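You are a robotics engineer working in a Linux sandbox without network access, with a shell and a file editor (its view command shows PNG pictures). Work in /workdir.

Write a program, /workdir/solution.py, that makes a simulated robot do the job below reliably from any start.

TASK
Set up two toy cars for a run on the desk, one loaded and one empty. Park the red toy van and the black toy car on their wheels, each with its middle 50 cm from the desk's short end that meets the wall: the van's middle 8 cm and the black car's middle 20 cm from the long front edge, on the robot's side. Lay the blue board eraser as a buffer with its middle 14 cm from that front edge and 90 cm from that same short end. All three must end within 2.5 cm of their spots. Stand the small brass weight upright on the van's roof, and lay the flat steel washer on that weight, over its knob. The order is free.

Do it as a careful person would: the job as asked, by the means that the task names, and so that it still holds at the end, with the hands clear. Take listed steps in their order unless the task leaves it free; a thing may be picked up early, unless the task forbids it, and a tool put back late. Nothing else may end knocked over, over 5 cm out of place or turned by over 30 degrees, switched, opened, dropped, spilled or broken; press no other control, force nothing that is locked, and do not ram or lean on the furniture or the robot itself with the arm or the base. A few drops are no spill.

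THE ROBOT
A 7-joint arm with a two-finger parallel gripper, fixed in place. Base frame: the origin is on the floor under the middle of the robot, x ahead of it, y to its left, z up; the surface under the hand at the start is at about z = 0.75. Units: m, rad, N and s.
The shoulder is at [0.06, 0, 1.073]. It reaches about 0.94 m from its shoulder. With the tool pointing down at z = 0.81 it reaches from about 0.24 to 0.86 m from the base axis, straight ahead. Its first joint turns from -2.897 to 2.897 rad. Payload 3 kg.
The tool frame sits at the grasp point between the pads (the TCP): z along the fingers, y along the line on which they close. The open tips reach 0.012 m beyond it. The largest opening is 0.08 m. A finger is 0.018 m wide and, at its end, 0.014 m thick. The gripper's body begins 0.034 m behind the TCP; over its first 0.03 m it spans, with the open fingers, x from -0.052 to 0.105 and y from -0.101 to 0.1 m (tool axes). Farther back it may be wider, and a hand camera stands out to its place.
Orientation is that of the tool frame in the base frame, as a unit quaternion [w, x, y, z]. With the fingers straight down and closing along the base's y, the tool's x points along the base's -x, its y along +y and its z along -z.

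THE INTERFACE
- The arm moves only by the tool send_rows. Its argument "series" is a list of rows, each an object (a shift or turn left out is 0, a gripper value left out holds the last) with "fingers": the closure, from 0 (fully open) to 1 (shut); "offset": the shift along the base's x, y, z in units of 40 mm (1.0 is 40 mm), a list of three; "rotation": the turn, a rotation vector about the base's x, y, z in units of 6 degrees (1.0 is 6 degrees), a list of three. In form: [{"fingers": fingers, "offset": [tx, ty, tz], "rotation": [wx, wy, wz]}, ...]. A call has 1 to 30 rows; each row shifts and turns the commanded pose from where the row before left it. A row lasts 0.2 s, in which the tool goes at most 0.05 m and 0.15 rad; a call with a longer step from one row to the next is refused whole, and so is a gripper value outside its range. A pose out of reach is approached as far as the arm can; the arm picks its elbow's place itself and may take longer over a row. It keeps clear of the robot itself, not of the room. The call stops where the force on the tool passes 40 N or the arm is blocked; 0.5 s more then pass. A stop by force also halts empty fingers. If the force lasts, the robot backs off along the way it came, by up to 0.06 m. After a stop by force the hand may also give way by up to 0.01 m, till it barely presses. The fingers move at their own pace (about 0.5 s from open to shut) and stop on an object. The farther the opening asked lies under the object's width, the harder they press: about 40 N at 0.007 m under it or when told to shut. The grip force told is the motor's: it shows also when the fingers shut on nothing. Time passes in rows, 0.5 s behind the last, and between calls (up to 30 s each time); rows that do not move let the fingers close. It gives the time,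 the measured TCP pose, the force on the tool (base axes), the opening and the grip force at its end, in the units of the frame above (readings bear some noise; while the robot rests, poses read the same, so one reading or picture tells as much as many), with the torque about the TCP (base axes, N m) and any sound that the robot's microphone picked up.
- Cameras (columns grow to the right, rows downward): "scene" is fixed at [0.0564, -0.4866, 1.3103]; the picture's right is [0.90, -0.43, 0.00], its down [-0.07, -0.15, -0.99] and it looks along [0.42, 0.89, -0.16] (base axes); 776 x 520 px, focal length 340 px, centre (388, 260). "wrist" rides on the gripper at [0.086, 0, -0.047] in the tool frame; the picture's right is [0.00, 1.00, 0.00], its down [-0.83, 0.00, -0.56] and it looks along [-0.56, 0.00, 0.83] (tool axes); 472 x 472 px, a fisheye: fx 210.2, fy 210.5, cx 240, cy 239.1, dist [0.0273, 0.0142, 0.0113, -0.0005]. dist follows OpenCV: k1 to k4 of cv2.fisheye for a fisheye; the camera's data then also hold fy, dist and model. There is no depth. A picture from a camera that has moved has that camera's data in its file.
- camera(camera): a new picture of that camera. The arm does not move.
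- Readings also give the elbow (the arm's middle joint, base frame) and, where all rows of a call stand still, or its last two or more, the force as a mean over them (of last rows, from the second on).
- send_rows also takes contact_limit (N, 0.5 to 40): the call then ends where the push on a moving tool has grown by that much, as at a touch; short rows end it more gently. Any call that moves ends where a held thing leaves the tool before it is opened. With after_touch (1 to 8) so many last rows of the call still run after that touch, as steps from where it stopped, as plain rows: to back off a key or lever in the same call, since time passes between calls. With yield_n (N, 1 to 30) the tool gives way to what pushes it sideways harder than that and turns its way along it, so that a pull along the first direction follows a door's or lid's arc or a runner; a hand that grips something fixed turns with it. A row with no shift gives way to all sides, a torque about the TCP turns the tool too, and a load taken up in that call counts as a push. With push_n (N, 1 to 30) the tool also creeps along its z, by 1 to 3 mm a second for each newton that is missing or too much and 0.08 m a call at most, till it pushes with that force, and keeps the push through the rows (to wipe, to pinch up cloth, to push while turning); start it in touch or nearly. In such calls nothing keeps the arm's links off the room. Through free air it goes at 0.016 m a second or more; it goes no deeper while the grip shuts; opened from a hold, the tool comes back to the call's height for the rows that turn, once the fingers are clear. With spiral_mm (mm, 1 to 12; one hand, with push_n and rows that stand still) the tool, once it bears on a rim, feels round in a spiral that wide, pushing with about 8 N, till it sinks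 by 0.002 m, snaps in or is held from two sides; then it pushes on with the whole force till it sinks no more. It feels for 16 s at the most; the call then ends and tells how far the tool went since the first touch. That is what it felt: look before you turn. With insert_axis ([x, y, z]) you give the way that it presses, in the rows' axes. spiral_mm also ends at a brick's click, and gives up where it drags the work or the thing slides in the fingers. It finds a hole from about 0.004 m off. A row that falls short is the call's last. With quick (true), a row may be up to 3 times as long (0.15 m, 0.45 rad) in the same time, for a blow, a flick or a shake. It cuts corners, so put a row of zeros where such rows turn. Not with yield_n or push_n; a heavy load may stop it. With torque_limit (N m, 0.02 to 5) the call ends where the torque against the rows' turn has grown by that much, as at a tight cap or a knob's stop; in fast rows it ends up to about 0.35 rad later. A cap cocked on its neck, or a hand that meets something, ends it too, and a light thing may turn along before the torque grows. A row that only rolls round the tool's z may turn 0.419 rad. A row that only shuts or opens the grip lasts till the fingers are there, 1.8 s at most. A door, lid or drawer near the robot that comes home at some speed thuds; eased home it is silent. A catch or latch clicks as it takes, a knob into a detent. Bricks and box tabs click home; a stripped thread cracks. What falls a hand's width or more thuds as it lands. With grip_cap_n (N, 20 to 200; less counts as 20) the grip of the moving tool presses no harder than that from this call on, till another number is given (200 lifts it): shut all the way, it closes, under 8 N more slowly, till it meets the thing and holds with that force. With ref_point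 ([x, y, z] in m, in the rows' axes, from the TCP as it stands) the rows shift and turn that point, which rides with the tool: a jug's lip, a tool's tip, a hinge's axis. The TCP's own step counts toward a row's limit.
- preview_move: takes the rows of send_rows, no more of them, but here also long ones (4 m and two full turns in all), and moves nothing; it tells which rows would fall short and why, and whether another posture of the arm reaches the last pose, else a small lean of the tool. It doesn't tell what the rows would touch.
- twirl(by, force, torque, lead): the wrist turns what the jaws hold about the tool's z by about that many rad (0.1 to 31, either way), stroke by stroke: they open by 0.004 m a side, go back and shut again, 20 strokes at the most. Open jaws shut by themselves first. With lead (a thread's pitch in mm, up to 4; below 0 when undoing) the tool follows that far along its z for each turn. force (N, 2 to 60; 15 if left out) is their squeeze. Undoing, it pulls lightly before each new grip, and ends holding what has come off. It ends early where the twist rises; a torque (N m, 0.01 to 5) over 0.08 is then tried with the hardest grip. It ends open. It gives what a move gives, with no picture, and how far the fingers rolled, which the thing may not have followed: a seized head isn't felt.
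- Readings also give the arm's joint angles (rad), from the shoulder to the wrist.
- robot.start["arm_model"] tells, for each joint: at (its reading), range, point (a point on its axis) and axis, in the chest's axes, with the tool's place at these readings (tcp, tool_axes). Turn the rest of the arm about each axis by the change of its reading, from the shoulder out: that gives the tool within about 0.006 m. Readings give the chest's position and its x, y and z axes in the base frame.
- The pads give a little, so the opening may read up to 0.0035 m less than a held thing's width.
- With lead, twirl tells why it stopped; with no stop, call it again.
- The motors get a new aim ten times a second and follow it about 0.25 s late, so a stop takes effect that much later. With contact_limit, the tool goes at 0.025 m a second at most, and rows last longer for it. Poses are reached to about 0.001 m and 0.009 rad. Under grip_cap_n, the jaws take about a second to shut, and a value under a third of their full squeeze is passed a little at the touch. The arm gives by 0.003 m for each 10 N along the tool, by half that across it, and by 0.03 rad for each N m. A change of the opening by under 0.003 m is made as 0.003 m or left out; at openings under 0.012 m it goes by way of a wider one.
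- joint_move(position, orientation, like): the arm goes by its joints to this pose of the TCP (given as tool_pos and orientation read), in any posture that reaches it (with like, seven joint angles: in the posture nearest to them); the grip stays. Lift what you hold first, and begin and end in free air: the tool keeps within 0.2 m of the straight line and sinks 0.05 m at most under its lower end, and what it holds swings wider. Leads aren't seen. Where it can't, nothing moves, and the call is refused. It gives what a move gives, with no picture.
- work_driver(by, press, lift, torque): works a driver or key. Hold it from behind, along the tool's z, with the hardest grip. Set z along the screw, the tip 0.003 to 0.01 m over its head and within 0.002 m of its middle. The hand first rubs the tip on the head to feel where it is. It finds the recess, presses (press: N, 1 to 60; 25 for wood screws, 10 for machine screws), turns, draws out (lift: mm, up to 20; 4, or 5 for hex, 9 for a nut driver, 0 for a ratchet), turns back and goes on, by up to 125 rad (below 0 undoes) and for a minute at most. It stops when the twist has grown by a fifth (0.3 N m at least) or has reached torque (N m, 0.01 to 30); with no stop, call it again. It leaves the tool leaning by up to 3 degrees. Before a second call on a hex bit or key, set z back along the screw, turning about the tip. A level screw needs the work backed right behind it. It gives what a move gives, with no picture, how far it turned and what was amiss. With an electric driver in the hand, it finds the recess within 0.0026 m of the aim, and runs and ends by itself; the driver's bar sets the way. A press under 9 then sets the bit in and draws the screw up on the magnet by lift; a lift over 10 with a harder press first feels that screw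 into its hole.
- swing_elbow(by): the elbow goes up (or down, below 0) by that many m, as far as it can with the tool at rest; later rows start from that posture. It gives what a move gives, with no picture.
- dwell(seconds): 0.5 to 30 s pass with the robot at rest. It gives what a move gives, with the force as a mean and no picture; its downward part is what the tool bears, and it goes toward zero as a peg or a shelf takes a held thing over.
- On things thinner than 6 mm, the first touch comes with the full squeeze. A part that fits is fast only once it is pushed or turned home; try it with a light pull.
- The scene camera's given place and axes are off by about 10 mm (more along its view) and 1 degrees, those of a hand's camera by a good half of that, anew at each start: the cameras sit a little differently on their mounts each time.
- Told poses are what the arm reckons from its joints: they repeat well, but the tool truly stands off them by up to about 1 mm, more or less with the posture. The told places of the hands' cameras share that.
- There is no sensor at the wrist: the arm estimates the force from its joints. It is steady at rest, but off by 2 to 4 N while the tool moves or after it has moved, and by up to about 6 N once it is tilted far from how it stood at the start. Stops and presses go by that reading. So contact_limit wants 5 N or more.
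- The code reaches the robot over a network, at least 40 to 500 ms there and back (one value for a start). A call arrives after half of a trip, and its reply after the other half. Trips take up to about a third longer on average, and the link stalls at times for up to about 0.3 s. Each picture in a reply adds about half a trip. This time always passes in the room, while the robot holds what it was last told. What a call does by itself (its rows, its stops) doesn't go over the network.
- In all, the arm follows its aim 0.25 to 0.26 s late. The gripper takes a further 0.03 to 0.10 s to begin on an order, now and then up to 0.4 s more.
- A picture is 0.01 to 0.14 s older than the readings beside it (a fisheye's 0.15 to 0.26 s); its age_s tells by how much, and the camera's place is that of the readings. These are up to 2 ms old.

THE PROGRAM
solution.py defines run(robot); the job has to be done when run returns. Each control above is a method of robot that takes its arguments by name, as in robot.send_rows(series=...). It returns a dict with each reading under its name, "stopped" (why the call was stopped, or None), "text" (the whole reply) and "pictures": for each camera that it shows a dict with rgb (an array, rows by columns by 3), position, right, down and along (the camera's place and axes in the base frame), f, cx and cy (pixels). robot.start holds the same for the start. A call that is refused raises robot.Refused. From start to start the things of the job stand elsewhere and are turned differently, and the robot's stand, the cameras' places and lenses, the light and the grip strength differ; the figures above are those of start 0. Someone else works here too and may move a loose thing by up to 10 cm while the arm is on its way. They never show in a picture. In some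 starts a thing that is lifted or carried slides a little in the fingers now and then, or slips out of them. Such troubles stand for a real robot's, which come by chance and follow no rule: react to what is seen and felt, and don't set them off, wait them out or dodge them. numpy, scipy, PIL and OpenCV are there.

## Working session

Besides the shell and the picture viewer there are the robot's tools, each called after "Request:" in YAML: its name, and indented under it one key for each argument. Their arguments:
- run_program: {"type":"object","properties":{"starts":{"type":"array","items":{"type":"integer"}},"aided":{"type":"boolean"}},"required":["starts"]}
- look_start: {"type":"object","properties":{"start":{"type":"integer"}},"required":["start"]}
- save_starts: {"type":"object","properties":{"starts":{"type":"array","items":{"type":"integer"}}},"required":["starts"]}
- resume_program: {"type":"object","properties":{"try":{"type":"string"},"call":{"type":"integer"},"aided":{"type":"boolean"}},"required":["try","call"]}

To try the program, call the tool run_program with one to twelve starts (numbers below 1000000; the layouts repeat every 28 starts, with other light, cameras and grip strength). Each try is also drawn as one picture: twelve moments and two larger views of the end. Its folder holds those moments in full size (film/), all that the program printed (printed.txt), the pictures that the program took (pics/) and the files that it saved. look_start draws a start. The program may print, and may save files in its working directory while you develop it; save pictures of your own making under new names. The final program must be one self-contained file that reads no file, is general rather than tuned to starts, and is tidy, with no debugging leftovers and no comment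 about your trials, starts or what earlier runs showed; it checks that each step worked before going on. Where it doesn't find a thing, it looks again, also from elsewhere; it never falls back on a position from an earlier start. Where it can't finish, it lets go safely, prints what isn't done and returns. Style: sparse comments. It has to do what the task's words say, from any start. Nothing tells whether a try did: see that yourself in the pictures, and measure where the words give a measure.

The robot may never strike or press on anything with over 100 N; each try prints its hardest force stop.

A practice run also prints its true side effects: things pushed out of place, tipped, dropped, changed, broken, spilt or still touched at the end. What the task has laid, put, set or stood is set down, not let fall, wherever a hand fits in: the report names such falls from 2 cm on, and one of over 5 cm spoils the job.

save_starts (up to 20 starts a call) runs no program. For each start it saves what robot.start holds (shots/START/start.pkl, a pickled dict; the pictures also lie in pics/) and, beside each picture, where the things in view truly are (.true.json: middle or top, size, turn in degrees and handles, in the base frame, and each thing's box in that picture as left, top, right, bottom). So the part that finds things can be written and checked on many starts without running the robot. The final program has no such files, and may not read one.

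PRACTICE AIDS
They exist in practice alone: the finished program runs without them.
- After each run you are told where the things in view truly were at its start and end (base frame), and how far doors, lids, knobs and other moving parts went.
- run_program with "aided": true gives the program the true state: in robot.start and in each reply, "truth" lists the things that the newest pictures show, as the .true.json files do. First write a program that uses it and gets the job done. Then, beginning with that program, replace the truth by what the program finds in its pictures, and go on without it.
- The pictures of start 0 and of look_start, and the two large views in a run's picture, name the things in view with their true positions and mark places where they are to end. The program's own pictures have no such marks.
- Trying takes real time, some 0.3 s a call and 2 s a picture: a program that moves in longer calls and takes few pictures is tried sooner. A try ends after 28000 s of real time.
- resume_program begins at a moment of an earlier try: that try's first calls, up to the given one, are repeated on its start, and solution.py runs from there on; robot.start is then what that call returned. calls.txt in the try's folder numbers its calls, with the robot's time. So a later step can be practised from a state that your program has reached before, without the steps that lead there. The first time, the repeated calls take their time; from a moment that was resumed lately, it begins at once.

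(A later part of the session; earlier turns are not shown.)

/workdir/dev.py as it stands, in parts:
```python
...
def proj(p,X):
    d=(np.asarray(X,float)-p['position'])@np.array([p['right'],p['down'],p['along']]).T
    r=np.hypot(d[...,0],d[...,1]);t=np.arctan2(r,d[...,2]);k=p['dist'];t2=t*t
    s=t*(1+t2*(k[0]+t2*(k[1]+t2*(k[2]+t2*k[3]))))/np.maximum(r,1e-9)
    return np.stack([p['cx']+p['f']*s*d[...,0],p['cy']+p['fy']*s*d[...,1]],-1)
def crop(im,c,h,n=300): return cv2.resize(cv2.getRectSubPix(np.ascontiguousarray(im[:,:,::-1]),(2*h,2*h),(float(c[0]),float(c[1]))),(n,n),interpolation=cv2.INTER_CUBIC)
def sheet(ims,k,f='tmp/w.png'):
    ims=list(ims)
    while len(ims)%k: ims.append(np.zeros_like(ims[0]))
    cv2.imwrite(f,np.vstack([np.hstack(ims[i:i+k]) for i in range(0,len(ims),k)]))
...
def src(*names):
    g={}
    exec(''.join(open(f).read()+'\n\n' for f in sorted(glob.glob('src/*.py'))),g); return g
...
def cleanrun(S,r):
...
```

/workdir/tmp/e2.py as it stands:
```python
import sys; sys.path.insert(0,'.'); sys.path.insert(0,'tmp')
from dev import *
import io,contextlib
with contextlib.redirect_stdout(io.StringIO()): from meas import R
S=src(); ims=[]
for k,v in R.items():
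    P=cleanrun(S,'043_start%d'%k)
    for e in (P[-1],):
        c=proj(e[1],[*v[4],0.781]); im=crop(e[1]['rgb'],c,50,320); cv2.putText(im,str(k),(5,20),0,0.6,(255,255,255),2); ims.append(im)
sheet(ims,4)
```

Request:
run_program:
  starts: [80024,80053,80082,80111,80140,80169,80198,80227,80256,80285,80314,80343]

```text
start 80024: the program ran to its end; ended at 689 s after 345 calls; force stops 0; side effects: none; picture: runs/062_start80024/film.png
truly, at the start (base frame, m): red toy van middle [0.663, 0.165, 0.764], turned 45.0 degrees; oak desk middle [0.787, 0.313, 0.375], turned 45.0 degrees; black toy car middle [0.833, 0.302, 0.762], turned -17.0 degrees; board eraser middle [0.54, 0.136, 0.764], turned 45.0 degrees; twenty gram weight middle [0.575, 0.04, 0.758], turned 24.0 degrees; washer middle [0.719, -0.035, 0.751], turned -76.0 degrees; portable drive middle [0.742, 0.265, 0.761], turned 124.0 degrees; microphone head middle [0.575, 0.44, 0.87], turned to -0.0 degrees (shut 0.0, open 35.0); blue toy car middle [0.685, 0.349, 0.762], turned -56.0 degrees; desk microphone middle [0.575, 0.44, 0.8], turned 45.0 degrees
truly, at the end (base frame, m): red toy van middle [0.285, 0.394, 0.764], turned -45.0 degrees; oak desk middle [0.787, 0.313, 0.375], turned 45.0 degrees; black toy car middle [0.37, 0.479, 0.762], turned -46.0 degrees; board eraser middle [0.61, 0.154, 0.764], turned 45.0 degrees; twenty gram weight middle [0.277, 0.401, 0.782], turned 24.0 degrees; washer middle [0.278, 0.401, 0.785], turned -32.0 degrees; black car front right wheel middle [0.379, 0.455, 0.756], turned to 142.5 degrees (shut 0.0, open 360.0); microphone head middle [0.575, 0.44, 0.87], turned to -0.0 degrees (shut 0.0, open 35.0); kit leaflet middle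 [0.478, 0.563, 0.751], its own corners [[0.489, 0.473, 0.75], [0.567, 0.543, 0.751], [0.468, 0.653, 0.75], [0.39, 0.583, 0.75]], 100% lying open; desk microphone middle [0.575, 0.44, 0.8], turned 45.0 degrees; phone home key middle [0.468, 0.68, 0.761], slid to -0.0 (shut 0.0, open 0.002); open bead bag middle [0.335, 0.782, 0.759]; top right desk drawer middle [0.508, 0.373, 0.614], slid to 0.0 (shut 0.0, open 0.4); pen middle [0.524, 0.711, 0.765], turned 48.0 degrees
truly, parts that move: microphone head turns from 0 (shut) to 35 (open) degrees: -0 at the start, -0 to -0 on the way, -0 at the end; top left desk drawer slides from 0 (shut) to 400 (open) mm: 0 at the start, 0 to 0 on the way, 0 at the end; phone home key slides from 0 (shut) to 2 (open) mm: -0 at the start, -0 to -0 on the way, -0 at the end; monitor screen turns from 0 (shut) to 15 (open) degrees: -0 at the start, -0 to -0 on the way, -0 at the end; top right desk drawer slides from 0 (shut) to 400 (open) mm: 0 at the start, 0 to 0 on the way, 0 at the end; red van rear left wheel turns from 0 (shut) to 360 (open) degrees: 0 at the start, -850.3 to 0 on the way, -850.3 at the end; microphone mute key slides from 0 (shut) to 2 (open) mm: -0 at the start, -0 to -0 on the way, -0 at the end; monitor power key slides from 0 (shut) to 2 (open) mm: -0 at the start, -0 to -0 on the way, -0 at the end
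red van: it slipped from the fingers
red van: it slipped from the fingers
black car: it slipped from the fingers
washer: it slipped from the fingers
Done.

start 80053: the program ran to its end; ended at 737 s after 315 calls; force stops 0; side effects: none; picture: runs/062_start80053/film.png
truly, at the start (base frame, m): red toy van middle [0.559, 0.163, 0.764], turned 45.0 degrees; oak desk middle [0.787, 0.384, 0.375], turned 45.0 degrees; black toy car middle [0.827, 0.354, 0.762], turned -17.0 degrees; board eraser middle [0.39, 0.348, 0.764], turned 45.0 degrees; twenty gram weight middle [0.585, 0.378, 0.758], turned -83.0 degrees; washer middle [0.58, 0.106, 0.751], turned -51.0 degrees; microphone mute key middle [0.575, 0.511, 0.925], slid to -0.0 (shut 0.0, open 0.002); microphone head middle [0.575, 0.511, 0.87], turned to -0.0 degrees (shut 0.0, open 35.0); kit leaflet middle [0.478, 0.634, 0.751], its own corners [[0.489, 0.543, 0.75], [0.567, 0.614, 0.751], [0.467, 0.724, 0.75], [0.389, 0.653, 0.75]], 100% lying open; desk microphone middle [0.575, 0.511, 0.8], turned 45.0 degrees
truly, at the end (base frame, m): red toy van middle [0.283, 0.467, 0.764], turned -45.0 degrees; oak desk middle [0.787, 0.384, 0.375], turned 45.0 degrees; black toy car middle [0.373, 0.551, 0.762], turned -46.0 degrees; board eraser middle [0.61, 0.224, 0.764], turned 45.0 degrees; twenty gram weight middle [0.275, 0.474, 0.782], turned -83.0 degrees; washer middle [0.274, 0.475, 0.785], turned -54.0 degrees; black car front right wheel middle [0.382, 0.527, 0.756], turned to 3.5 degrees (shut 0.0, open 360.0); microphone head middle [0.575, 0.511, 0.87], turned to -0.0 degrees (shut 0.0, open 35.0); kit leaflet middle [0.478, 0.634, 0.751], its own corners [[0.489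, 0.543, 0.75], [0.567, 0.614, 0.751], [0.467, 0.724, 0.75], [0.389, 0.653, 0.75]], 100% lying open; desk microphone middle [0.575, 0.511, 0.8], turned 45.0 degrees; phone home key middle [0.468, 0.751, 0.761], slid to -0.0 (shut 0.0, open 0.002); open bead bag middle [0.335, 0.853, 0.759]; top right desk drawer middle [0.508, 0.444, 0.614], slid to 0.0 (shut 0.0, open 0.4); pen middle [0.524, 0.781, 0.765], turned 48.0 degrees
truly, parts that move: microphone mute key slides from 0 (shut) to 2 (open) mm: -0 at the start, -0 to -0 on the way, -0 at the end; microphone head turns from 0 (shut) to 35 (open) degrees: -0 at the start, -0 to -0 on the way, -0 at the end; top left desk drawer slides from 0 (shut) to 400 (open) mm: 0 at the start, 0 to 0 on the way, 0 at the end; phone home key slides from 0 (shut) to 2 (open) mm: -0 at the start, -0 to -0 on the way, -0 at the end; monitor screen turns from 0 (shut) to 15 (open) degrees: -0 at the start, -0 to -0 on the way, -0 at the end; top right desk drawer slides from 0 (shut) to 400 (open) mm: 0 at the start, 0 to 0 on the way, 0 at the end; red van front left wheel turns from 0 (shut) to 360 (open) degrees: 0 at the start, -12.8 to 0 on the way, -12.5 at the end; red van rear left wheel turns from 0 (shut) to 360 (open) degrees: 0 at the start, -9.3 to 0.1 on the way, -9.3 at the end
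Done.

start 80082: the program ran to its end; ended at 515 s after 229 calls; force stops 0; side effects: none; picture: runs/062_start80082/film.png
truly, at the start (base frame, m): red toy van middle [0.623, 0.189, 0.764], turned 45.0 degrees; oak desk middle [0.752, 0.349, 0.375], turned 45.0 degrees; black toy car middle [0.819, 0.318, 0.762], turned -17.0 degrees; board eraser middle [0.444, 0.28, 0.764], turned 45.0 degrees; twenty gram weight middle [0.663, 0.1, 0.758], turned -132.0 degrees; washer middle [0.518, 0.285, 0.751], turned 110.0 degrees; microphone mute key middle [0.54, 0.476, 0.925], slid to -0.0 (shut 0.0, open 0.002); microphone head middle [0.54, 0.476, 0.87], turned to -0.0 degrees (shut 0.0, open 35.0); kit leaflet middle [0.443, 0.598, 0.751], its own corners [[0.453, 0.508, 0.75], [0.531, 0.578, 0.751], [0.432, 0.688, 0.75], [0.354, 0.618, 0.75]], 100% lying open; desk microphone middle [0.54, 0.476, 0.8], turned 45.0 degrees; open bead bag middle [0.3, 0.818, 0.759]
truly, at the end (base frame, m): red toy van middle [0.25, 0.431, 0.764], turned -45.0 degrees; oak desk middle [0.752, 0.349, 0.375], turned 45.0 degrees; black toy car middle [0.335, 0.515, 0.762], turned -45.0 degrees; board eraser middle [0.574, 0.188, 0.764], turned 45.0 degrees; twenty gram weight middle [0.241, 0.439, 0.782], turned -131.0 degrees; washer middle [0.239, 0.439, 0.785], turned 106.0 degrees; microphone mute key middle [0.54, 0.476, 0.925], slid to -0.0 (shut 0.0, open 0.002); microphone head middle [0.54, 0.476, 0.87], turned to -0.0 degrees (shut 0.0, open 35.0); kit leaflet middle [0.443, 0.598, 0.751], its own corners [[0.453, 0.508, 0.75], [0.531, 0.578, 0.751], [0.432, 0.688, 0.75], [0.354, 0.618, 0.75]], 100% lying open; desk microphone middle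 [0.54, 0.476, 0.8], turned 45.0 degrees; phone home key middle [0.433, 0.716, 0.761], slid to -0.0 (shut 0.0, open 0.002); open bead bag middle [0.3, 0.818, 0.759]; top right desk drawer middle [0.472, 0.408, 0.614], slid to 0.0 (shut 0.0, open 0.4); pen middle [0.489, 0.746, 0.765], turned 48.0 degrees
truly, parts that move: microphone mute key slides from 0 (shut) to 2 (open) mm: -0 at the start, -0 to -0 on the way, -0 at the end; microphone head turns from 0 (shut) to 35 (open) degrees: -0 at the start, -0 to -0 on the way, -0 at the end; top left desk drawer slides from 0 (shut) to 400 (open) mm: 0 at the start, 0 to 0 on the way, 0 at the end; phone home key slides from 0 (shut) to 2 (open) mm: -0 at the start, -0 to -0 on the way, -0 at the end; monitor screen turns from 0 (shut) to 15 (open) degrees: -0 at the start, -0 to -0 on the way, -0 at the end; top right desk drawer slides from 0 (shut) to 400 (open) mm: 0 at the start, 0 to 0 on the way, 0 at the end; red van rear left wheel turns from 0 (shut) to 360 (open) degrees: 0 at the start, -2.3 to 0 on the way, -2.3 at the end; red van front left wheel turns from 0 (shut) to 360 (open) degrees: 0 at the start, -3 to 0 on the way, -3 at the end
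Done.

start 80111: the program ran to its end; ended at 485 s after 232 calls; force stops 0; side effects: none; picture: runs/062_start80111/film.png
truly, at the start (base frame, m): red toy van middle [0.556, 0.085, 0.764], turned 45.0 degrees; oak desk middle [0.752, 0.278, 0.375], turned 45.0 degrees; black toy car middle [0.792, 0.247, 0.762], turned -17.0 degrees; board eraser middle [0.512, 0.163, 0.764], turned 45.0 degrees; twenty gram weight middle [0.481, 0.085, 0.758], turned -55.0 degrees; washer middle [0.663, -0.05, 0.751], turned 169.0 degrees; microphone mute key middle [0.54, 0.405, 0.925], slid to -0.0 (shut 0.0, open 0.002); microphone head middle [0.54, 0.405, 0.87], turned to -0.0 degrees (shut 0.0, open 35.0); kit leaflet middle [0.443, 0.527, 0.751], its own corners [[0.453, 0.437, 0.75], [0.531, 0.507, 0.751], [0.432, 0.618, 0.75], [0.354, 0.547, 0.75]], 100% lying open; desk microphone middle [0.54, 0.405, 0.8], turned 45.0 degrees; phone home key middle [0.433, 0.645, 0.761], slid to -0.0 (shut 0.0, open 0.002); top right desk drawer middle [0.472, 0.338, 0.614], slid to 0.0 (shut 0.0, open 0.4); blue toy car middle [0.649, 0.314, 0.762], turned -56.0 degrees; pen middle [0.489, 0.675, 0.765], turned 48.0 degrees
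truly, at the end (base frame, m): red toy van middle [0.248, 0.361, 0.764], turned -45.0 degrees; oak desk middle [0.752, 0.278, 0.375], turned 45.0 degrees; black toy car middle [0.333, 0.446, 0.762], turned -45.0 degrees; board eraser middle [0.572, 0.12, 0.764], turned 45.0 degrees; twenty gram weight middle [0.24, 0.371, 0.782], turned -55.0 degrees; washer middle [0.239, 0.372, 0.785], turned 168.0 degrees; microphone mute key middle [0.54, 0.405, 0.925], slid to -0.0 (shut 0.0, open 0.002); microphone head middle [0.54, 0.405, 0.87], turned to -0.0 degrees (shut 0.0, open 35.0); kit leaflet middle [0.443, 0.527, 0.751], its own corners [[0.453, 0.437, 0.75], [0.531, 0.507, 0.751], [0.432, 0.618, 0.75], [0.354, 0.547, 0.75]], 100% lying open; desk microphone middle [0.54, 0.405, 0.8], turned 45.0 degrees; phone home key middle [0.433, 0.645, 0.761], slid to -0.0 (shut 0.0, open 0.002); open bead bag middle [0.3, 0.747, 0.759]; top right desk drawer middle [0.472, 0.338, 0.614], slid to 0.0 (shut 0.0, open 0.4); pen middle [0.489, 0.675, 0.765], turned 48.0 degrees
truly, parts that move: microphone mute key slides from 0 (shut) to 2 (open) mm: -0 at the start, -0 to -0 on the way, -0 at the end; microphone head turns from 0 (shut) to 35 (open) degrees: -0 at the start, -0 to -0 on the way, -0 at the end; phone home key slides from 0 (shut) to 2 (open) mm: -0 at the start, -0 to -0 on the way, -0 at the end; top right desk drawer slides from 0 (shut) to 400 (open) mm: 0 at the start, 0 to 0 on the way, 0 at the end; top left desk drawer slides from 0 (shut) to 400 (open) mm: 0 at the start, 0 to 0 on the way, 0 at the end; red van front left wheel turns from 0 (shut) to 360 (open) degrees: 0 at the start, -0.3 to 0.6 on the way, 0.6 at the end; red van rear left wheel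 turns from 0 (shut) to 360 (open) degrees: 0 at the start, -1.8 to 0 on the way, -1 at the end; monitor power key slides from 0 (shut) to 2 (open) mm: -0 at the start, -0 to -0 on the way, -0 at the end
Done.

start 80140: the program ran to its end; ended at 652 s after 308 calls; force stops 0; side effects: none; picture: runs/062_start80140/film.png
truly, at the start (base frame, m): red toy van middle [0.629, 0.224, 0.764], turned 45.0 degrees; oak desk middle [0.752, 0.349, 0.375], turned 45.0 degrees; black toy car middle [0.792, 0.318, 0.762], turned -17.0 degrees; board eraser middle [0.521, 0.324, 0.764], turned 45.0 degrees; twenty gram weight middle [0.407, 0.301, 0.758], turned -59.0 degrees; washer middle [0.607, 0.015, 0.751], turned 22.0 degrees; kit leaflet middle [0.443, 0.598, 0.751], its own corners [[0.453, 0.508, 0.75], [0.531, 0.578, 0.751], [0.432, 0.688, 0.75], [0.354, 0.618, 0.75]], 100% lying open; microphone mute key middle [0.54, 0.476, 0.925], slid to -0.0 (shut 0.0, open 0.002); microphone head middle [0.54, 0.476, 0.87], turned to -0.0 degrees (shut 0.0, open 35.0); open bead bag middle [0.3, 0.818, 0.759]; desk microphone middle [0.54, 0.476, 0.8], turned 45.0 degrees; top left desk drawer middle [0.166, 0.715, 0.614], slid to 0.0 (shut 0.0, open 0.4); pen middle [0.489, 0.746, 0.765], turned 48.0 degrees; mobile phone middle [0.48, 0.762, 0.755], turned 45.0 degrees
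truly, at the end (base frame, m): red toy van middle [0.25, 0.432, 0.764], turned -46.0 degrees; oak desk middle [0.752, 0.349, 0.375], turned 45.0 degrees; black toy car middle [0.335, 0.516, 0.762], turned -45.0 degrees; board eraser middle [0.574, 0.188, 0.764], turned 45.0 degrees; twenty gram weight middle [0.241, 0.44, 0.782], turned -55.0 degrees; washer middle [0.239, 0.441, 0.785], turned 26.0 degrees; microphone mute key middle [0.54, 0.476, 0.925], slid to -0.0 (shut 0.0, open 0.002); microphone head middle [0.54, 0.476, 0.87], turned to -0.0 degrees (shut 0.0, open 35.0); kit leaflet middle [0.443, 0.598, 0.751], its own corners [[0.453, 0.508, 0.75], [0.531, 0.578, 0.751], [0.432, 0.688, 0.75], [0.354, 0.618, 0.75]], 100% lying open; desk microphone middle [0.54, 0.476, 0.8], turned 45.0 degrees; phone home key middle [0.433, 0.716, 0.761], slid to -0.0 (shut 0.0, open 0.002); open bead bag middle [0.3, 0.818, 0.759]; top right desk drawer middle [0.472, 0.408, 0.614], slid to 0.0 (shut 0.0, open 0.4); pen middle [0.489, 0.746, 0.765], turned 48.0 degrees
truly, parts that move: microphone mute key slides from 0 (shut) to 2 (open) mm: -0 at the start, -0 to -0 on the way, -0 at the end; microphone head turns from 0 (shut) to 35 (open) degrees: -0 at the start, -0 to -0 on the way, -0 at the end; top left desk drawer slides from 0 (shut) to 400 (open) mm: 0 at the start, 0 to 0 on the way, 0 at the end; phone home key slides from 0 (shut) to 2 (open) mm: -0 at the start, -0 to -0 on the way, -0 at the end; monitor screen turns from 0 (shut) to 15 (open) degrees: -0 at the start, -0 to -0 on the way, -0 at the end; top right desk drawer slides from 0 (shut) to 400 (open) mm: 0 at the start, 0 to 0 on the way, 0 at the end; red van rear left wheel turns from 0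 (shut) to 360 (open) degrees: 0 at the start, -283.8 to 0 on the way, -283.8 at the end; red van front left wheel turns from 0 (shut) to 360 (open) degrees: 0 at the start, 0 to 162.5 on the way, 150.1 at the end
red van: it slipped from the fingers
red van: it slipped from the fingers
black car: it slipped from the fingers
Done.

start 80169: the program ran to its end; ended at 636 s after 288 calls; force stops 0; side effects: none; picture: runs/062_start80169/film.png
truly, at the start (base frame, m): red toy van middle [0.643, 0.223, 0.764], turned 45.0 degrees; oak desk middle [0.752, 0.349, 0.375], turned 45.0 degrees; black toy car middle [0.792, 0.318, 0.762], turned -17.0 degrees; board eraser middle [0.383, 0.423, 0.764], turned 45.0 degrees; twenty gram weight middle [0.523, 0.393, 0.758], turned -150.0 degrees; washer middle [0.647, 0.005, 0.751], turned -27.0 degrees; soft measuring tape middle [0.811, -0.097, 0.757], its own corners [[0.785, -0.118, 0.751], [1.014, -0.302, 0.75], [1.026, -0.292, 0.75], [0.785, -0.118, 0.767]], 57% lying open
truly, at the end (base frame, m): red toy van middle [0.25, 0.429, 0.764], turned -46.0 degrees; oak desk middle [0.752, 0.349, 0.375], turned 45.0 degrees; black toy car middle [0.335, 0.514, 0.762], turned -46.0 degrees; board eraser middle [0.574, 0.188, 0.764], turned 45.0 degrees; twenty gram weight middle [0.242, 0.437, 0.782], turned -165.0 degrees; washer middle [0.241, 0.437, 0.785], turned -30.0 degrees; black car front right wheel middle [0.345, 0.49, 0.756], turned to 440.9 degrees (shut 0.0, open 360.0); microphone head middle [0.54, 0.476, 0.87], turned to -0.0 degrees (shut 0.0, open 35.0); kit leaflet middle [0.443, 0.598, 0.751], its own corners [[0.453, 0.508, 0.75], [0.531, 0.578, 0.751], [0.432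, 0.688, 0.75], [0.354, 0.618, 0.75]], 100% lying open; desk microphone middle [0.54, 0.476, 0.8], turned 45.0 degrees; phone home key middle [0.433, 0.716, 0.761], slid to -0.0 (shut 0.0, open 0.002); open bead bag middle [0.3, 0.818, 0.759]; top right desk drawer middle [0.472, 0.408, 0.614], slid to 0.0 (shut 0.0, open 0.4); pen middle [0.489, 0.746, 0.765], turned 48.0 degrees
truly, parts that move: microphone head turns from 0 (shut) to 35 (open) degrees: -0 at the start, -0 to -0 on the way, -0 at the end; top left desk drawer slides from 0 (shut) to 400 (open) mm: 0 at the start, 0 to 0 on the way, 0 at the end; phone home key slides from 0 (shut) to 2 (open) mm: -0 at the start, -0 to -0 on the way, -0 at the end; monitor screen turns from 0 (shut) to 15 (open) degrees: -0 at the start, -0 to -0 on the way, -0 at the end; top right desk drawer slides from 0 (shut) to 400 (open) mm: 0 at the start, 0 to 0 on the way, 0 at the end; microphone mute key slides from 0 (shut) to 2 (open) mm: -0 at the start, -0 to -0 on the way, -0 at the end; red van rear left wheel turns from 0 (shut) to 360 (open) degrees: 0 at the start, 0 to 0.8 on the way, 0.8 at the end; monitor power key slides from 0 (shut) to 2 (open) mm: -0 at the start, -0 to -0 on the way, -0 at the end
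black car: it slipped from the fingers
washer: it slipped from the fingers
Done.

start 80198: the program ran to its end; ended at 850 s after 443 calls; force stops 0; side effects: none; picture: runs/062_start80198/film.png
truly, at the start (base frame, m): red toy van middle [0.633, 0.19, 0.764], turned 45.0 degrees; oak desk middle [0.752, 0.349, 0.375], turned 45.0 degrees; black toy car middle [0.792, 0.318, 0.762], turned -17.0 degrees; board eraser middle [0.344, 0.373, 0.764], turned 45.0 degrees; twenty gram weight middle [0.479, 0.251, 0.758], turned -103.0 degrees; washer middle [0.509, 0.087, 0.751], turned -126.0 degrees; soft measuring tape middle [0.811, -0.097, 0.757], its own corners [[0.785, -0.118, 0.751], [1.014, -0.302, 0.75], [1.026, -0.292, 0.75], [0.785, -0.118, 0.767]], 57% lying open
truly, at the end (base frame, m): red toy van middle [0.254, 0.427, 0.764], turned -46.0 degrees; oak desk middle [0.752, 0.349, 0.375], turned 45.0 degrees; black toy car middle [0.335, 0.515, 0.762], turned -45.0 degrees; board eraser middle [0.574, 0.188, 0.764], turned 45.0 degrees; twenty gram weight middle [0.242, 0.44, 0.781], turned 35.0 degrees; washer middle [0.241, 0.441, 0.784], turned -122.0 degrees; microphone head middle [0.54, 0.476, 0.87], turned to -0.0 degrees (shut 0.0, open 35.0); kit leaflet middle [0.443, 0.598, 0.751], its own corners [[0.453, 0.508, 0.75], [0.531, 0.578, 0.751], [0.432, 0.688, 0.75], [0.354, 0.618, 0.75]], 100% lying open; desk microphone middle [0.54, 0.476, 0.8], turned 45.0 degrees; phone home key middle [0.433, 0.716, 0.761], slid to -0.0 (shut 0.0, open 0.002); open bead bag middle [0.3, 0.818, 0.759]; top right desk drawer middle [0.472, 0.408, 0.614], slid to 0.0 (shut 0.0, open 0.4); pen middle [0.489, 0.746,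 0.765], turned 48.0 degrees
truly, parts that move: microphone head turns from 0 (shut) to 35 (open) degrees: -0 at the start, -0 to -0 on the way, -0 at the end; top left desk drawer slides from 0 (shut) to 400 (open) mm: 0 at the start, 0 to 0 on the way, 0 at the end; phone home key slides from 0 (shut) to 2 (open) mm: -0 at the start, -0 to -0 on the way, -0 at the end; monitor screen turns from 0 (shut) to 15 (open) degrees: -0 at the start, -0 to -0 on the way, -0 at the end; top right desk drawer slides from 0 (shut) to 400 (open) mm: 0 at the start, 0 to 0 on the way, 0 at the end; microphone mute key slides from 0 (shut) to 2 (open) mm: -0 at the start, -0 to -0 on the way, -0 at the end; red van rear left wheel turns from 0 (shut) to 360 (open) degrees: 0 at the start, 0 to 66.2 on the way, 65.1 at the end; red van front left wheel turns from 0 (shut) to 360 (open) degrees: 0 at the start, 0 to 65.3 on the way, 64.4 at the end
black car: it slipped from the fingers
black car: it slipped from the fingers
black car: it slipped from the fingers
brass weight: it slipped from the fingers
brass weight: it slipped from the fingers
brass weight: it slipped from the fingers
washer: it slipped from the fingers
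Done.

start 80227: the program ran to its end; ended at 587 s after 234 calls; force stops 0; side effects: none; picture: runs/062_start80227/film.png
truly, at the start (base frame, m): red toy van middle [0.541, 0.091, 0.764], turned 45.0 degrees; oak desk middle [0.717, 0.314, 0.375], turned 45.0 degrees; black toy car middle [0.757, 0.283, 0.762], turned -17.0 degrees; board eraser middle [0.373, 0.215, 0.764], turned 45.0 degrees; twenty gram weight middle [0.441, 0.29, 0.758], turned -151.0 degrees; washer middle [0.566, 0.027, 0.751], turned 159.0 degrees; microphone mute key middle [0.504, 0.441, 0.925], slid to -0.0 (shut 0.0, open 0.002); microphone head middle [0.504, 0.441, 0.87], turned to -0.0 degrees (shut 0.0, open 35.0); desk microphone middle [0.504, 0.441, 0.8], turned 45.0 degrees; blue toy car middle [0.614, 0.349, 0.762], turned -56.0 degrees; portable drive middle [0.671, 0.265, 0.761], turned 124.0 degrees; kit leaflet middle [0.407, 0.563, 0.751], its own corners [[0.418, 0.473, 0.75], [0.496, 0.543, 0.751], [0.397, 0.653, 0.75], [0.319, 0.583, 0.75]], 100% lying open; white bottle cap middle [0.619, 0.477, 0.76], turned 45.0 degrees; microphone cord middle [0.582, 0.574, 0.781]; top right desk drawer middle [0.437, 0.373, 0.614], slid to 0.0 (shut 0.0, open 0.4)
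truly, at the end (base frame, m): red toy van middle [0.213, 0.397, 0.764], turned -45.0 degrees; oak desk middle [0.717, 0.314, 0.375], turned 45.0 degrees; black toy car middle [0.299, 0.48, 0.762], turned -45.0 degrees; board eraser middle [0.539, 0.154, 0.764], turned 45.0 degrees; twenty gram weight middle [0.206, 0.404, 0.782], turned -151.0 degrees; washer middle [0.205, 0.404, 0.785], turned -157.0 degrees; black car front right wheel middle [0.309, 0.457, 0.756], turned to -11.5 degrees (shut 0.0, open 360.0); microphone head middle [0.504, 0.441, 0.87], turned to -0.0 degrees (shut 0.0, open 35.0); kit leaflet middle [0.407, 0.563, 0.751], its own corners [[0.418, 0.473, 0.75], [0.496, 0.543, 0.751], [0.397, 0.653, 0.75], [0.319, 0.583, 0.75]], 100% lying open; desk microphone middle [0.504, 0.441, 0.8], turned 45.0 degrees; phone home key middle [0.397, 0.68, 0.761], slid to -0.0 (shut 0.0, open 0.002); open bead bag middle [0.264, 0.783, 0.759]; top right desk drawer middle [0.437, 0.373, 0.614], slid to 0.0 (shut 0.0, open 0.4); pen middle [0.453, 0.711, 0.765], turned 48.0 degrees
truly, parts that move: microphone mute key slides from 0 (shut) to 2 (open) mm: -0 at the start, -0 to -0 on the way, -0 at the end; microphone head turns from 0 (shut) to 35 (open) degrees: -0 at the start, -0 to -0 on the way, -0 at the end; top right desk drawer slides from 0 (shut) to 400 (open) mm: 0 at the start, 0 to 0 on the way, 0 at the end; phone home key slides from 0 (shut) to 2 (open) mm: -0 at the start, -0 to -0 on the way, -0 at the end; top left desk drawer slides from 0 (shut) to 400 (open) mm: 0 at the start, 0 to 0 on the way, 0 at the end; monitor screen turns from 0 (shut) to 15 (open) degrees: -0 at the start, -0 to -0 on the way, -0 at the end; red van rear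 left wheel turns from 0 (shut) to 360 (open) degrees: 0 at the start, -17.7 to 0 on the way, -17.7 at the end; red van front left wheel turns from 0 (shut) to 360 (open) degrees: 0 at the start, -16.7 to 0.1 on the way, -16.7 at the end
Done.

start 80256: the program ran to its end; ended at 615 s after 286 calls; force stops 0; side effects: none; picture: runs/062_start80256/film.png
truly, at the start (base frame, m): red toy van middle [0.513, 0.179, 0.764], turned 45.0 degrees; oak desk middle [0.717, 0.384, 0.375], turned 45.0 degrees; black toy car middle [0.757, 0.353, 0.762], turned -17.0 degrees; board eraser middle [0.307, 0.443, 0.764], turned 45.0 degrees; twenty gram weight middle [0.606, 0.1, 0.758], turned 114.0 degrees; washer middle [0.626, 0.077, 0.751], turned -137.0 degrees; microphone mute key middle [0.504, 0.511, 0.925], slid to -0.0 (shut 0.0, open 0.002); microphone head middle [0.504, 0.511, 0.87], turned to -0.0 degrees (shut 0.0, open 35.0); desk microphone middle [0.504, 0.511, 0.8], turned 45.0 degrees; kit leaflet middle [0.407, 0.633, 0.751], its own corners [[0.418, 0.543, 0.75], [0.496, 0.614, 0.751], [0.397, 0.724, 0.75], [0.319, 0.653, 0.75]], 100% lying open; blue toy car middle [0.614, 0.42, 0.762], turned -56.0 degrees; top right desk drawer middle [0.437, 0.444, 0.614], slid to 0.0 (shut 0.0, open 0.4); white bottle cap middle [0.619, 0.548, 0.76], turned 45.0 degrees; portable drive middle [0.671, 0.335, 0.761], turned 124.0 degrees
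truly, at the end (base frame, m): red toy van middle [0.213, 0.467, 0.764], turned -46.0 degrees; oak desk middle [0.717, 0.384, 0.375], turned 45.0 degrees; black toy car middle [0.299, 0.551, 0.762], turned -45.0 degrees; board eraser middle [0.537, 0.225, 0.764], turned 45.0 degrees; twenty gram weight middle [0.204, 0.475, 0.782], turned -156.0 degrees; washer middle [0.203, 0.476, 0.785], turned -137.0 degrees; black car front right wheel middle [0.308, 0.528, 0.756], turned to -0.6 degrees (shut 0.0, open 360.0); microphone head middle [0.504, 0.511, 0.87], turned to -0.0 degrees (shut 0.0, open 35.0); kit leaflet middle [0.407, 0.633, 0.751], its own corners [[0.418, 0.543, 0.75], [0.496, 0.614, 0.751], [0.397, 0.724, 0.75], [0.319, 0.653, 0.75]], 100% lying open; desk microphone middle [0.504, 0.511, 0.8], turned 45.0 degrees; phone home key middle [0.398, 0.751, 0.761], slid to -0.0 (shut 0.0, open 0.002); open bead bag middle [0.265, 0.853, 0.759]; top right desk drawer middle [0.437, 0.444, 0.614], slid to 0.0 (shut 0.0, open 0.4); pen middle [0.453, 0.781, 0.765], turned 48.0 degrees
truly, parts that move: microphone mute key slides from 0 (shut) to 2 (open) mm: -0 at the start, -0 to -0 on the way, -0 at the end; microphone head turns from 0 (shut) to 35 (open) degrees: -0 at the start, -0 to -0 on the way, -0 at the end; top right desk drawer slides from 0 (shut) to 400 (open) mm: 0 at the start, 0 to 0 on the way, 0 at the end; top left desk drawer slides from 0 (shut) to 400 (open) mm: 0 at the start, 0 to 0 on the way, 0 at the end; phone home key slides from 0 (shut) to 2 (open) mm: -0 at the start, -0 to -0 on the way, -0 at the end; monitor screen turns from 0 (shut) to 15 (open) degrees: -0 at the start, -0 to -0 on the way, -0 at the end; red van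 front left wheel turns from 0 (shut) to 360 (open) degrees: 0 at the start, -1.1 to 3.7 on the way, 3.7 at the end; red van rear left wheel turns from 0 (shut) to 360 (open) degrees: 0 at the start, -0.7 to 3.6 on the way, 3.6 at the end
eraser: the eraser has moved
Done.

start 80285: the program ran to its end; ended at 532 s after 242 calls; force stops 0; side effects: none; picture: runs/062_start80285/film.png
truly, at the start (base frame, m): red toy van middle [0.569, 0.17, 0.764], turned 45.0 degrees; oak desk middle [0.787, 0.384, 0.375], turned 45.0 degrees; black toy car middle [0.827, 0.353, 0.762], turned -17.0 degrees; board eraser middle [0.484, 0.351, 0.764], turned 45.0 degrees; twenty gram weight middle [0.409, 0.361, 0.758], turned 116.0 degrees; washer middle [0.497, 0.242, 0.751], turned 117.0 degrees; microphone mute key middle [0.575, 0.511, 0.925], slid to -0.0 (shut 0.0, open 0.002); microphone head middle [0.575, 0.511, 0.87], turned to -0.0 degrees (shut 0.0, open 35.0); desk microphone middle [0.575, 0.511, 0.8], turned 45.0 degrees; kit leaflet middle [0.478, 0.633, 0.751], its own corners [[0.489, 0.543, 0.75], [0.567, 0.614, 0.751], [0.468, 0.724, 0.75], [0.39, 0.653, 0.75]], 100% lying open; blue toy car middle [0.685, 0.42, 0.762], turned -56.0 degrees; top right desk drawer middle [0.508, 0.444, 0.614], slid to 0.0 (shut 0.0, open 0.4); white bottle cap middle [0.69, 0.548, 0.76], turned 45.0 degrees; microphone cord middle [0.653, 0.645, 0.781]
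truly, at the end (base frame, m): red toy van middle [0.284, 0.467, 0.764], turned -46.0 degrees; oak desk middle [0.787, 0.384, 0.375], turned 45.0 degrees; black toy car middle [0.37, 0.551, 0.762], turned -46.0 degrees; board eraser middle [0.609, 0.225, 0.764], turned 44.0 degrees; twenty gram weight middle [0.275, 0.475, 0.782], turned 115.0 degrees; washer middle [0.274, 0.475, 0.785], turned 115.0 degrees; black car front right wheel middle [0.379, 0.527, 0.756], turned to -5.0 degrees (shut 0.0, open 360.0); microphone head middle [0.575, 0.511, 0.87], turned to -0.0 degrees (shut 0.0, open 35.0); kit leaflet middle [0.478, 0.633, 0.751], its own corners [[0.489, 0.543, 0.75], [0.567, 0.614, 0.751], [0.468, 0.724, 0.75], [0.39, 0.653, 0.75]], 100% lying open; desk microphone middle [0.575, 0.511, 0.8], turned 45.0 degrees; phone home key middle [0.468, 0.751, 0.761], slid to -0.0 (shut 0.0, open 0.002); open bead bag middle [0.335, 0.853, 0.759]; top right desk drawer middle [0.508, 0.444, 0.614], slid to 0.0 (shut 0.0, open 0.4); pen middle [0.524, 0.781, 0.765], turned 48.0 degrees
truly, parts that move: microphone mute key slides from 0 (shut) to 2 (open) mm: -0 at the start, -0 to -0 on the way, -0 at the end; microphone head turns from 0 (shut) to 35 (open) degrees: -0 at the start, -0 to -0 on the way, -0 at the end; top right desk drawer slides from 0 (shut) to 400 (open) mm: 0 at the start, 0 to 0 on the way, 0 at the end; top left desk drawer slides from 0 (shut) to 400 (open) mm: 0 at the start, 0 to 0 on the way, 0 at the end; phone home key slides from 0 (shut) to 2 (open) mm: -0 at the start, -0 to -0 on the way, -0 at the end; monitor screen turns from 0 (shut) to 15 (open) degrees: -0 at the start, -0 to -0 on the way, -0 at the end; red van front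 left wheel turns from 0 (shut) to 360 (open) degrees: 0 at the start, -0.4 to 9.4 on the way, 9.4 at the end; red van rear left wheel turns from 0 (shut) to 360 (open) degrees: 0 at the start, 0 to 10.5 on the way, 10.5 at the end
Done.

start 80314: the program ran to its end; ended at 642 s after 326 calls; force stops 0; side effects: none; picture: runs/062_start80314/film.png
truly, at the start (base frame, m): red toy van middle [0.636, 0.266, 0.764], turned 45.0 degrees; oak desk middle [0.752, 0.42, 0.375], turned 45.0 degrees; black toy car middle [0.817, 0.392, 0.762], turned -17.0 degrees; board eraser middle [0.536, 0.361, 0.764], turned 45.0 degrees; twenty gram weight middle [0.321, 0.47, 0.758], turned 45.0 degrees; washer middle [0.548, 0.134, 0.751], turned -15.0 degrees; portable drive middle [0.706, 0.371, 0.761], turned 124.0 degrees; microphone mute key middle [0.54, 0.547, 0.925], slid to -0.0 (shut 0.0, open 0.002); microphone head middle [0.54, 0.547, 0.87], turned to -0.0 degrees (shut 0.0, open 35.0); blue toy car middle [0.649, 0.455, 0.762], turned -56.0 degrees
truly, at the end (base frame, m): red toy van middle [0.25, 0.501, 0.764], turned -46.0 degrees; oak desk middle [0.752, 0.42, 0.375], turned 45.0 degrees; black toy car middle [0.336, 0.585, 0.762], turned -45.0 degrees; board eraser middle [0.574, 0.259, 0.764], turned 46.0 degrees; twenty gram weight middle [0.241, 0.509, 0.782], turned 58.0 degrees; washer middle [0.239, 0.509, 0.785], turned -27.0 degrees; black car front right wheel middle [0.345, 0.561, 0.756], turned to -1.4 degrees (shut 0.0, open 360.0); microphone head middle [0.54, 0.547, 0.87], turned to -0.0 degrees (shut 0.0, open 35.0); kit leaflet middle [0.443, 0.669, 0.751], its own corners [[0.453, 0.579, 0.75],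 [0.531, 0.649, 0.751], [0.432, 0.759, 0.75], [0.354, 0.689, 0.75]], 100% lying open; desk microphone middle [0.54, 0.547, 0.8], turned 45.0 degrees; phone home key middle [0.433, 0.786, 0.761], slid to -0.0 (shut 0.0, open 0.002); open bead bag middle [0.3, 0.889, 0.759]; top right desk drawer middle [0.472, 0.479, 0.614], slid to 0.0 (shut 0.0, open 0.4); pen middle [0.489, 0.817, 0.765], turned 48.0 degrees
truly, parts that move: microphone mute key slides from 0 (shut) to 2 (open) mm: -0 at the start, -0 to -0 on the way, -0 at the end; microphone head turns from 0 (shut) to 35 (open) degrees: -0 at the start, -0 to -0 on the way, -0 at the end; top left desk drawer slides from 0 (shut) to 400 (open) mm: 0 at the start, 0 to 0 on the way, 0 at the end; phone home key slides from 0 (shut) to 2 (open) mm: -0 at the start, -0 to -0 on the way, -0 at the end; monitor screen turns from 0 (shut) to 15 (open) degrees: -0 at the start, -0 to -0 on the way, -0 at the end; top right desk drawer slides from 0 (shut) to 400 (open) mm: 0 at the start, 0 to 0 on the way, 0 at the end; red van rear left wheel turns from 0 (shut) to 360 (open) degrees: 0 at the start, -858.2 to 0 on the way, -856.7 at the end; monitor power key slides from 0 (shut) to 2 (open) mm: -0 at the start, -0 to -0 on the way, -0 at the end
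red van: it slipped from the fingers
black car: it slipped from the fingers
washer: it slipped from the fingers
Done.

start 80343: the program ran to its end; ended at 777 s after 377 calls; force stops 0; side effects: none; picture: runs/062_start80343/film.png
truly, at the start (base frame, m): red toy van middle [0.599, 0.153, 0.764], turned 45.0 degrees; oak desk middle [0.787, 0.384, 0.375], turned 45.0 degrees; black toy car middle [0.827, 0.353, 0.762], turned -17.0 degrees; board eraser middle [0.403, 0.379, 0.764], turned 45.0 degrees; twenty gram weight middle [0.414, 0.266, 0.758], turned -94.0 degrees; washer middle [0.637, 0.061, 0.751], turned -157.0 degrees; microphone mute key middle [0.575, 0.511, 0.925], slid to -0.0 (shut 0.0, open 0.002); microphone head middle [0.575, 0.511, 0.87], turned to -0.0 degrees (shut 0.0, open 35.0); desk microphone middle [0.575, 0.511, 0.8], turned 45.0 degrees; blue toy car middle [0.685, 0.42, 0.762], turned -56.0 degrees; portable drive middle [0.742, 0.335, 0.761], turned 124.0 degrees; top right desk drawer middle [0.508, 0.444, 0.614], slid to 0.0 (shut 0.0, open 0.4); white bottle cap middle [0.69, 0.548, 0.76], turned 45.0 degrees; kit leaflet middle [0.478, 0.633, 0.751], its own corners [[0.489, 0.543, 0.75], [0.567, 0.614, 0.751], [0.468, 0.724, 0.75], [0.39, 0.653, 0.75]], 100% lying open
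truly, at the end (base frame, m): red toy van middle [0.285, 0.466, 0.764], turned -45.0 degrees; oak desk middle [0.787, 0.384, 0.375], turned 45.0 degrees; black toy car middle [0.369, 0.552, 0.762], turned -52.0 degrees; board eraser middle [0.608, 0.225, 0.764], turned 45.0 degrees; twenty gram weight middle [0.277, 0.477, 0.782], turned -94.0 degrees; washer middle [0.277, 0.478, 0.785], turned -158.0 degrees; microphone head middle [0.575, 0.511, 0.87], turned to -0.0 degrees (shut 0.0, open 35.0); kit leaflet middle [0.478, 0.633, 0.751], its own corners [[0.489, 0.543, 0.75], [0.567, 0.614, 0.751], [0.468, 0.724, 0.75], [0.39, 0.653, 0.75]], 100% lying open; desk microphone middle [0.575, 0.511, 0.8], turned 45.0 degrees; phone home key middle [0.468, 0.751, 0.761], slid to -0.0 (shut 0.0, open 0.002); open bead bag middle [0.335, 0.853, 0.759]; top right desk drawer middle [0.508, 0.444, 0.614], slid to 0.0 (shut 0.0, open 0.4); pen middle [0.524, 0.781, 0.765], turned 48.0 degrees; top left desk drawer middle [0.201, 0.751, 0.614], slid to 0.0 (shut 0.0, open 0.4)
truly, parts that move: microphone mute key slides from 0 (shut) to 2 (open) mm: -0 at the start, -0 to -0 on the way, -0 at the end; microphone head turns from 0 (shut) to 35 (open) degrees: -0 at the start, -0 to -0 on the way, -0 at the end; top right desk drawer slides from 0 (shut) to 400 (open) mm: 0 at the start, 0 to 0 on the way, 0 at the end; phone home key slides from 0 (shut) to 2 (open) mm: -0 at the start, -0 to -0 on the way, -0 at the end; top left desk drawer slides from 0 (shut) to 400 (open) mm: 0 at the start, 0 to 0 on the way, 0 at the end; monitor screen turns from 0 (shut) to 15 (open) degrees: -0 at the start, -0 to -0 on the way, -0 at the end; red van front left wheel turns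 from 0 (shut) to 360 (open) degrees: 0 at the start, 0 to 414.9 on the way, 414.9 at the end; red van rear left wheel turns from 0 (shut) to 360 (open) degrees: 0 at the start, -272.8 to 0 on the way, -265.6 at the end
red van: it slipped from the fingers
red van: it slipped from the fingers
red van: it slipped from the fingers
eraser: it slipped from the fingers
black car: it slipped from the fingers
Done.
```

```bash
cd /workdir && cat > tmp/meas.py <<'E'
import numpy as np
# start: desk, van, car, eraser, weight, washer (from the reports)
RUN='062'
R={80024:[(.787,.313),(.285,.394),(.37,.479),(.61,.154),(.277,.401),(.278,.401)],
80053:[(.787,.384),(.283,.467),(.373,.551),(.61,.224),(.275,.474),(.274,.475)],
80082:[(.752,.349),(.25,.431),(.335,.515),(.574,.188),(.241,.439),(.239,.439)],
80111:[(.752,.278),(.248,.361),(.333,.446),(.572,.12),(.24,.371),(.239,.372)],
80140:[(.752,.349),(.25,.432),(.335,.516),(.574,.188),(.241,.44),(.239,.441)],
80169:[(.752,.349),(.25,.429),(.335,.514),(.574,.188),(.242,.437),(.241,.437)],
80198:[(.752,.349),(.254,.427),(.335,.515),(.574,.188),(.242,.44),(.241,.441)],
80227:[(.717,.314),(.213,.397),(.299,.48),(.539,.154),(.206,.404),(.205,.404)],
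80256:[(.717,.384),(.213,.467),(.299,.551),(.537,.225),(.204,.475),(.203,.476)],
80285:[(.787,.384),(.284,.467),(.37,.551),(.609,.225),(.275,.475),(.274,.475)],
80314:[(.752,.42),(.25,.501),(.336,.585),(.574,.259),(.241,.509),(.239,.509)],
80343:[(.787,.384),(.285,.466),(.369,.552),(.608,.225),(.277,.477),(.277,.478)]}
G=np.array([(-.504,.083),(-.419,.168),(-.179,-.158)])
for k,v in R.items():
    v=np.array(v); print(k,np.round(1000*np.linalg.norm(v[1:4]-v[0]-G,axis=1),1),'washer-weight',round(1000*np.linalg.norm(v[4]-v[5]),1),'weight-van',round(1000*np.linalg.norm(v[4]-v[1]),1))
E
python tmp/meas.py; sed -i "s/from meas import R/from meas import R,RUN/; s/'043_start%d'%k/RUN+'_start%d'%k/" tmp/e2.py; python tmp/e2.py
```

```text
80024 [2.8 2.8 2.2] washer-weight 1.0 weight-van 10.6
80053 [0.  5.1 2.8] washer-weight 1.4 weight-van 10.6
80082 [2.2 2.8 3.2] washer-weight 2.0 weight-van 12.0
80111 [0. 0. 1.] washer-weight 1.4 weight-van 12.8
80140 [2.  2.2 3.2] washer-weight 2.2 weight-van 12.0
80169 [3.6 3.6 3.2] washer-weight 1.0 weight-van 11.3
80198 [7.8 2.8 3.2] washer-weight 1.4 weight-van 17.7
80227 [0.  2.2 2.2] washer-weight 1.0 weight-van 9.9
80256 [0.  1.4 1.4] washer-weight 1.4 weight-van 12.0
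80285 [1.  2.2 1.4] washer-weight 1.0 weight-van 12.0
80314 [2.8 4.2 3.2] washer-weight 2.0 weight-van 12.0
80343 [2.2 1.  1. ] washer-weight 1.0 weight-van 13.6
```

View /workdir/tmp/w.png

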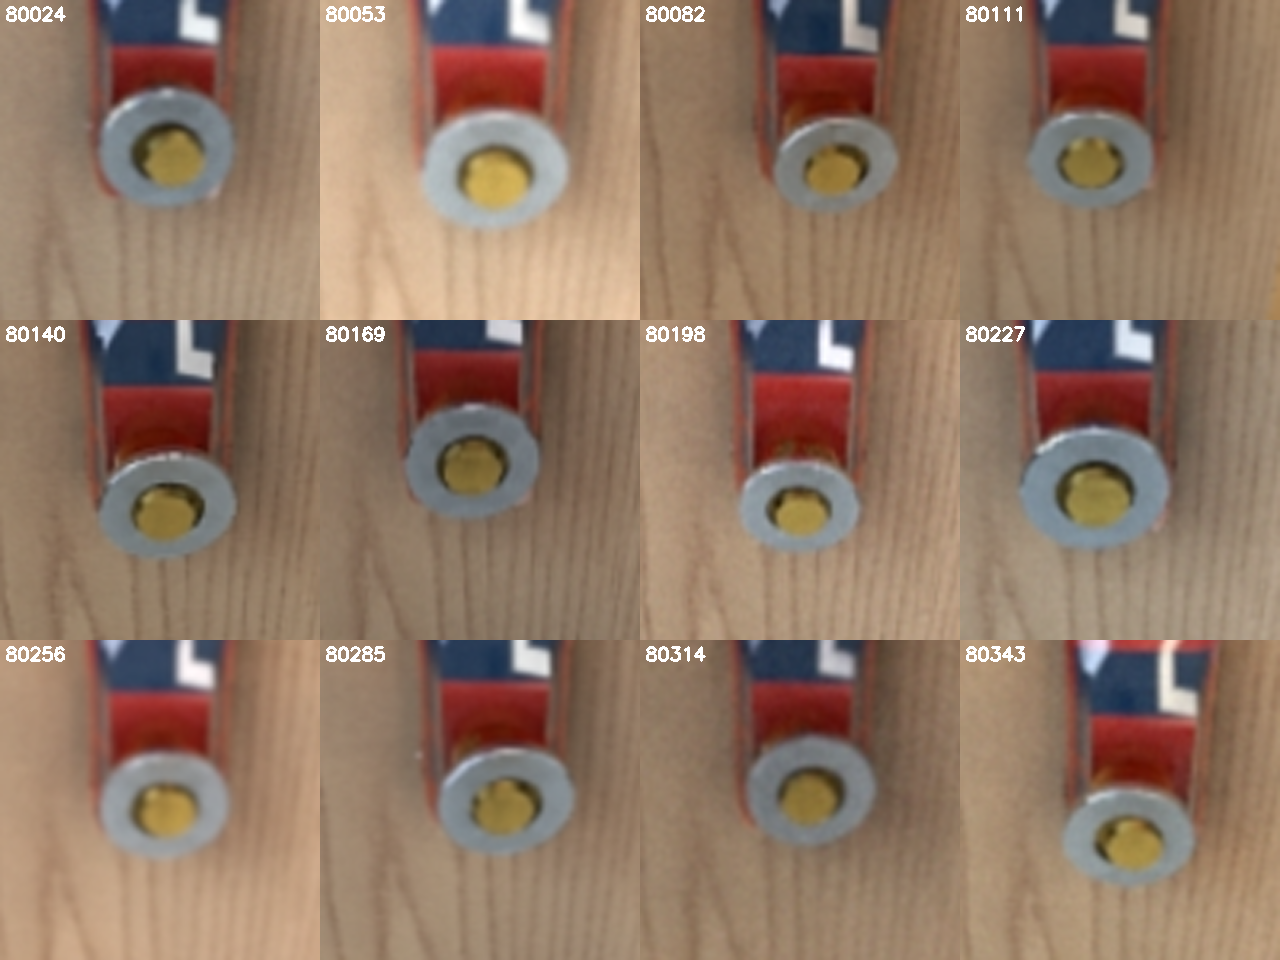

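```bash
cd /workdir && ls runs/062_start80198 runs/062_start80198/film; cat > tmp/e3.py <<'E'
import sys; sys.path.insert(0,'.'); sys.path.insert(0,'tmp')
from dev import *
S=src(); ims=[]
P=cleanrun(S,'062_start80198')
for e in P[-26:]:
    c=proj(e[1],[.25,.431,0.775])
    try:
        im=crop(e[1]['rgb'],c,70,260); cv2.putText(im,str(e[0]),(5,20),0,0.6,(255,255,255),2); ims.append(im)
    except Exception as x: print(x)
sheet(ims,6)
E
python tmp/e3.py; sed -n '/^# Convex/,/^class Thing/p' solution.py
```

```text
runs/062_start80198:
calls.txt
film
film.png
pics
printed.txt
solution.py

runs/062_start80198/film:
00_0s.png
01_27s.png
02_65s.png
03_112s.png
04_149s.png
05_196s.png
06_279s.png
07_352s.png
08_436s.png
09_538s.png
10_737s.png
11_850s.png
# Convex parts about each thing's middle; -1 marks a hole.
SHAPE = {
    VAN: [(1, np.vstack([slab(0.073, 0.0255, 0.007, -0.009), slab(0.0755, 0.029, 0.007, -0.0037),
                         slab(0.036, 0.018, 0.003, 0.0115, -0.0135)]))],
    CAR: [(1, np.vstack([slab(0.074, 0.0273, 0.006, -0.007), slab(0.071, 0.0273, 0.006, 0.004),
                         slab(0.020, 0.020, 0.003, 0.0095)]))],
    ERASER: [(1, np.vstack([slab(0.109, 0.044, 0.002, -0.014), slab(0.109, 0.043, 0.006, 0.010)]))],
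    WEIGHT: [(1, np.vstack([disc(0.0076, -0.0083), disc(0.0076, 0.002), disc(0.003, 0.0035)])),
             (1, np.vstack([disc(0.0035, 0.005), disc(0.0052, 0.0067), disc(0.0035, 0.0084)]))],
    WASHER: [(1, np.vstack([disc(0.0119, -0.00125), disc(0.0119, 0.00125)])), (-1, disc(0.0062, 0.0006))],
}


class Thing:
```

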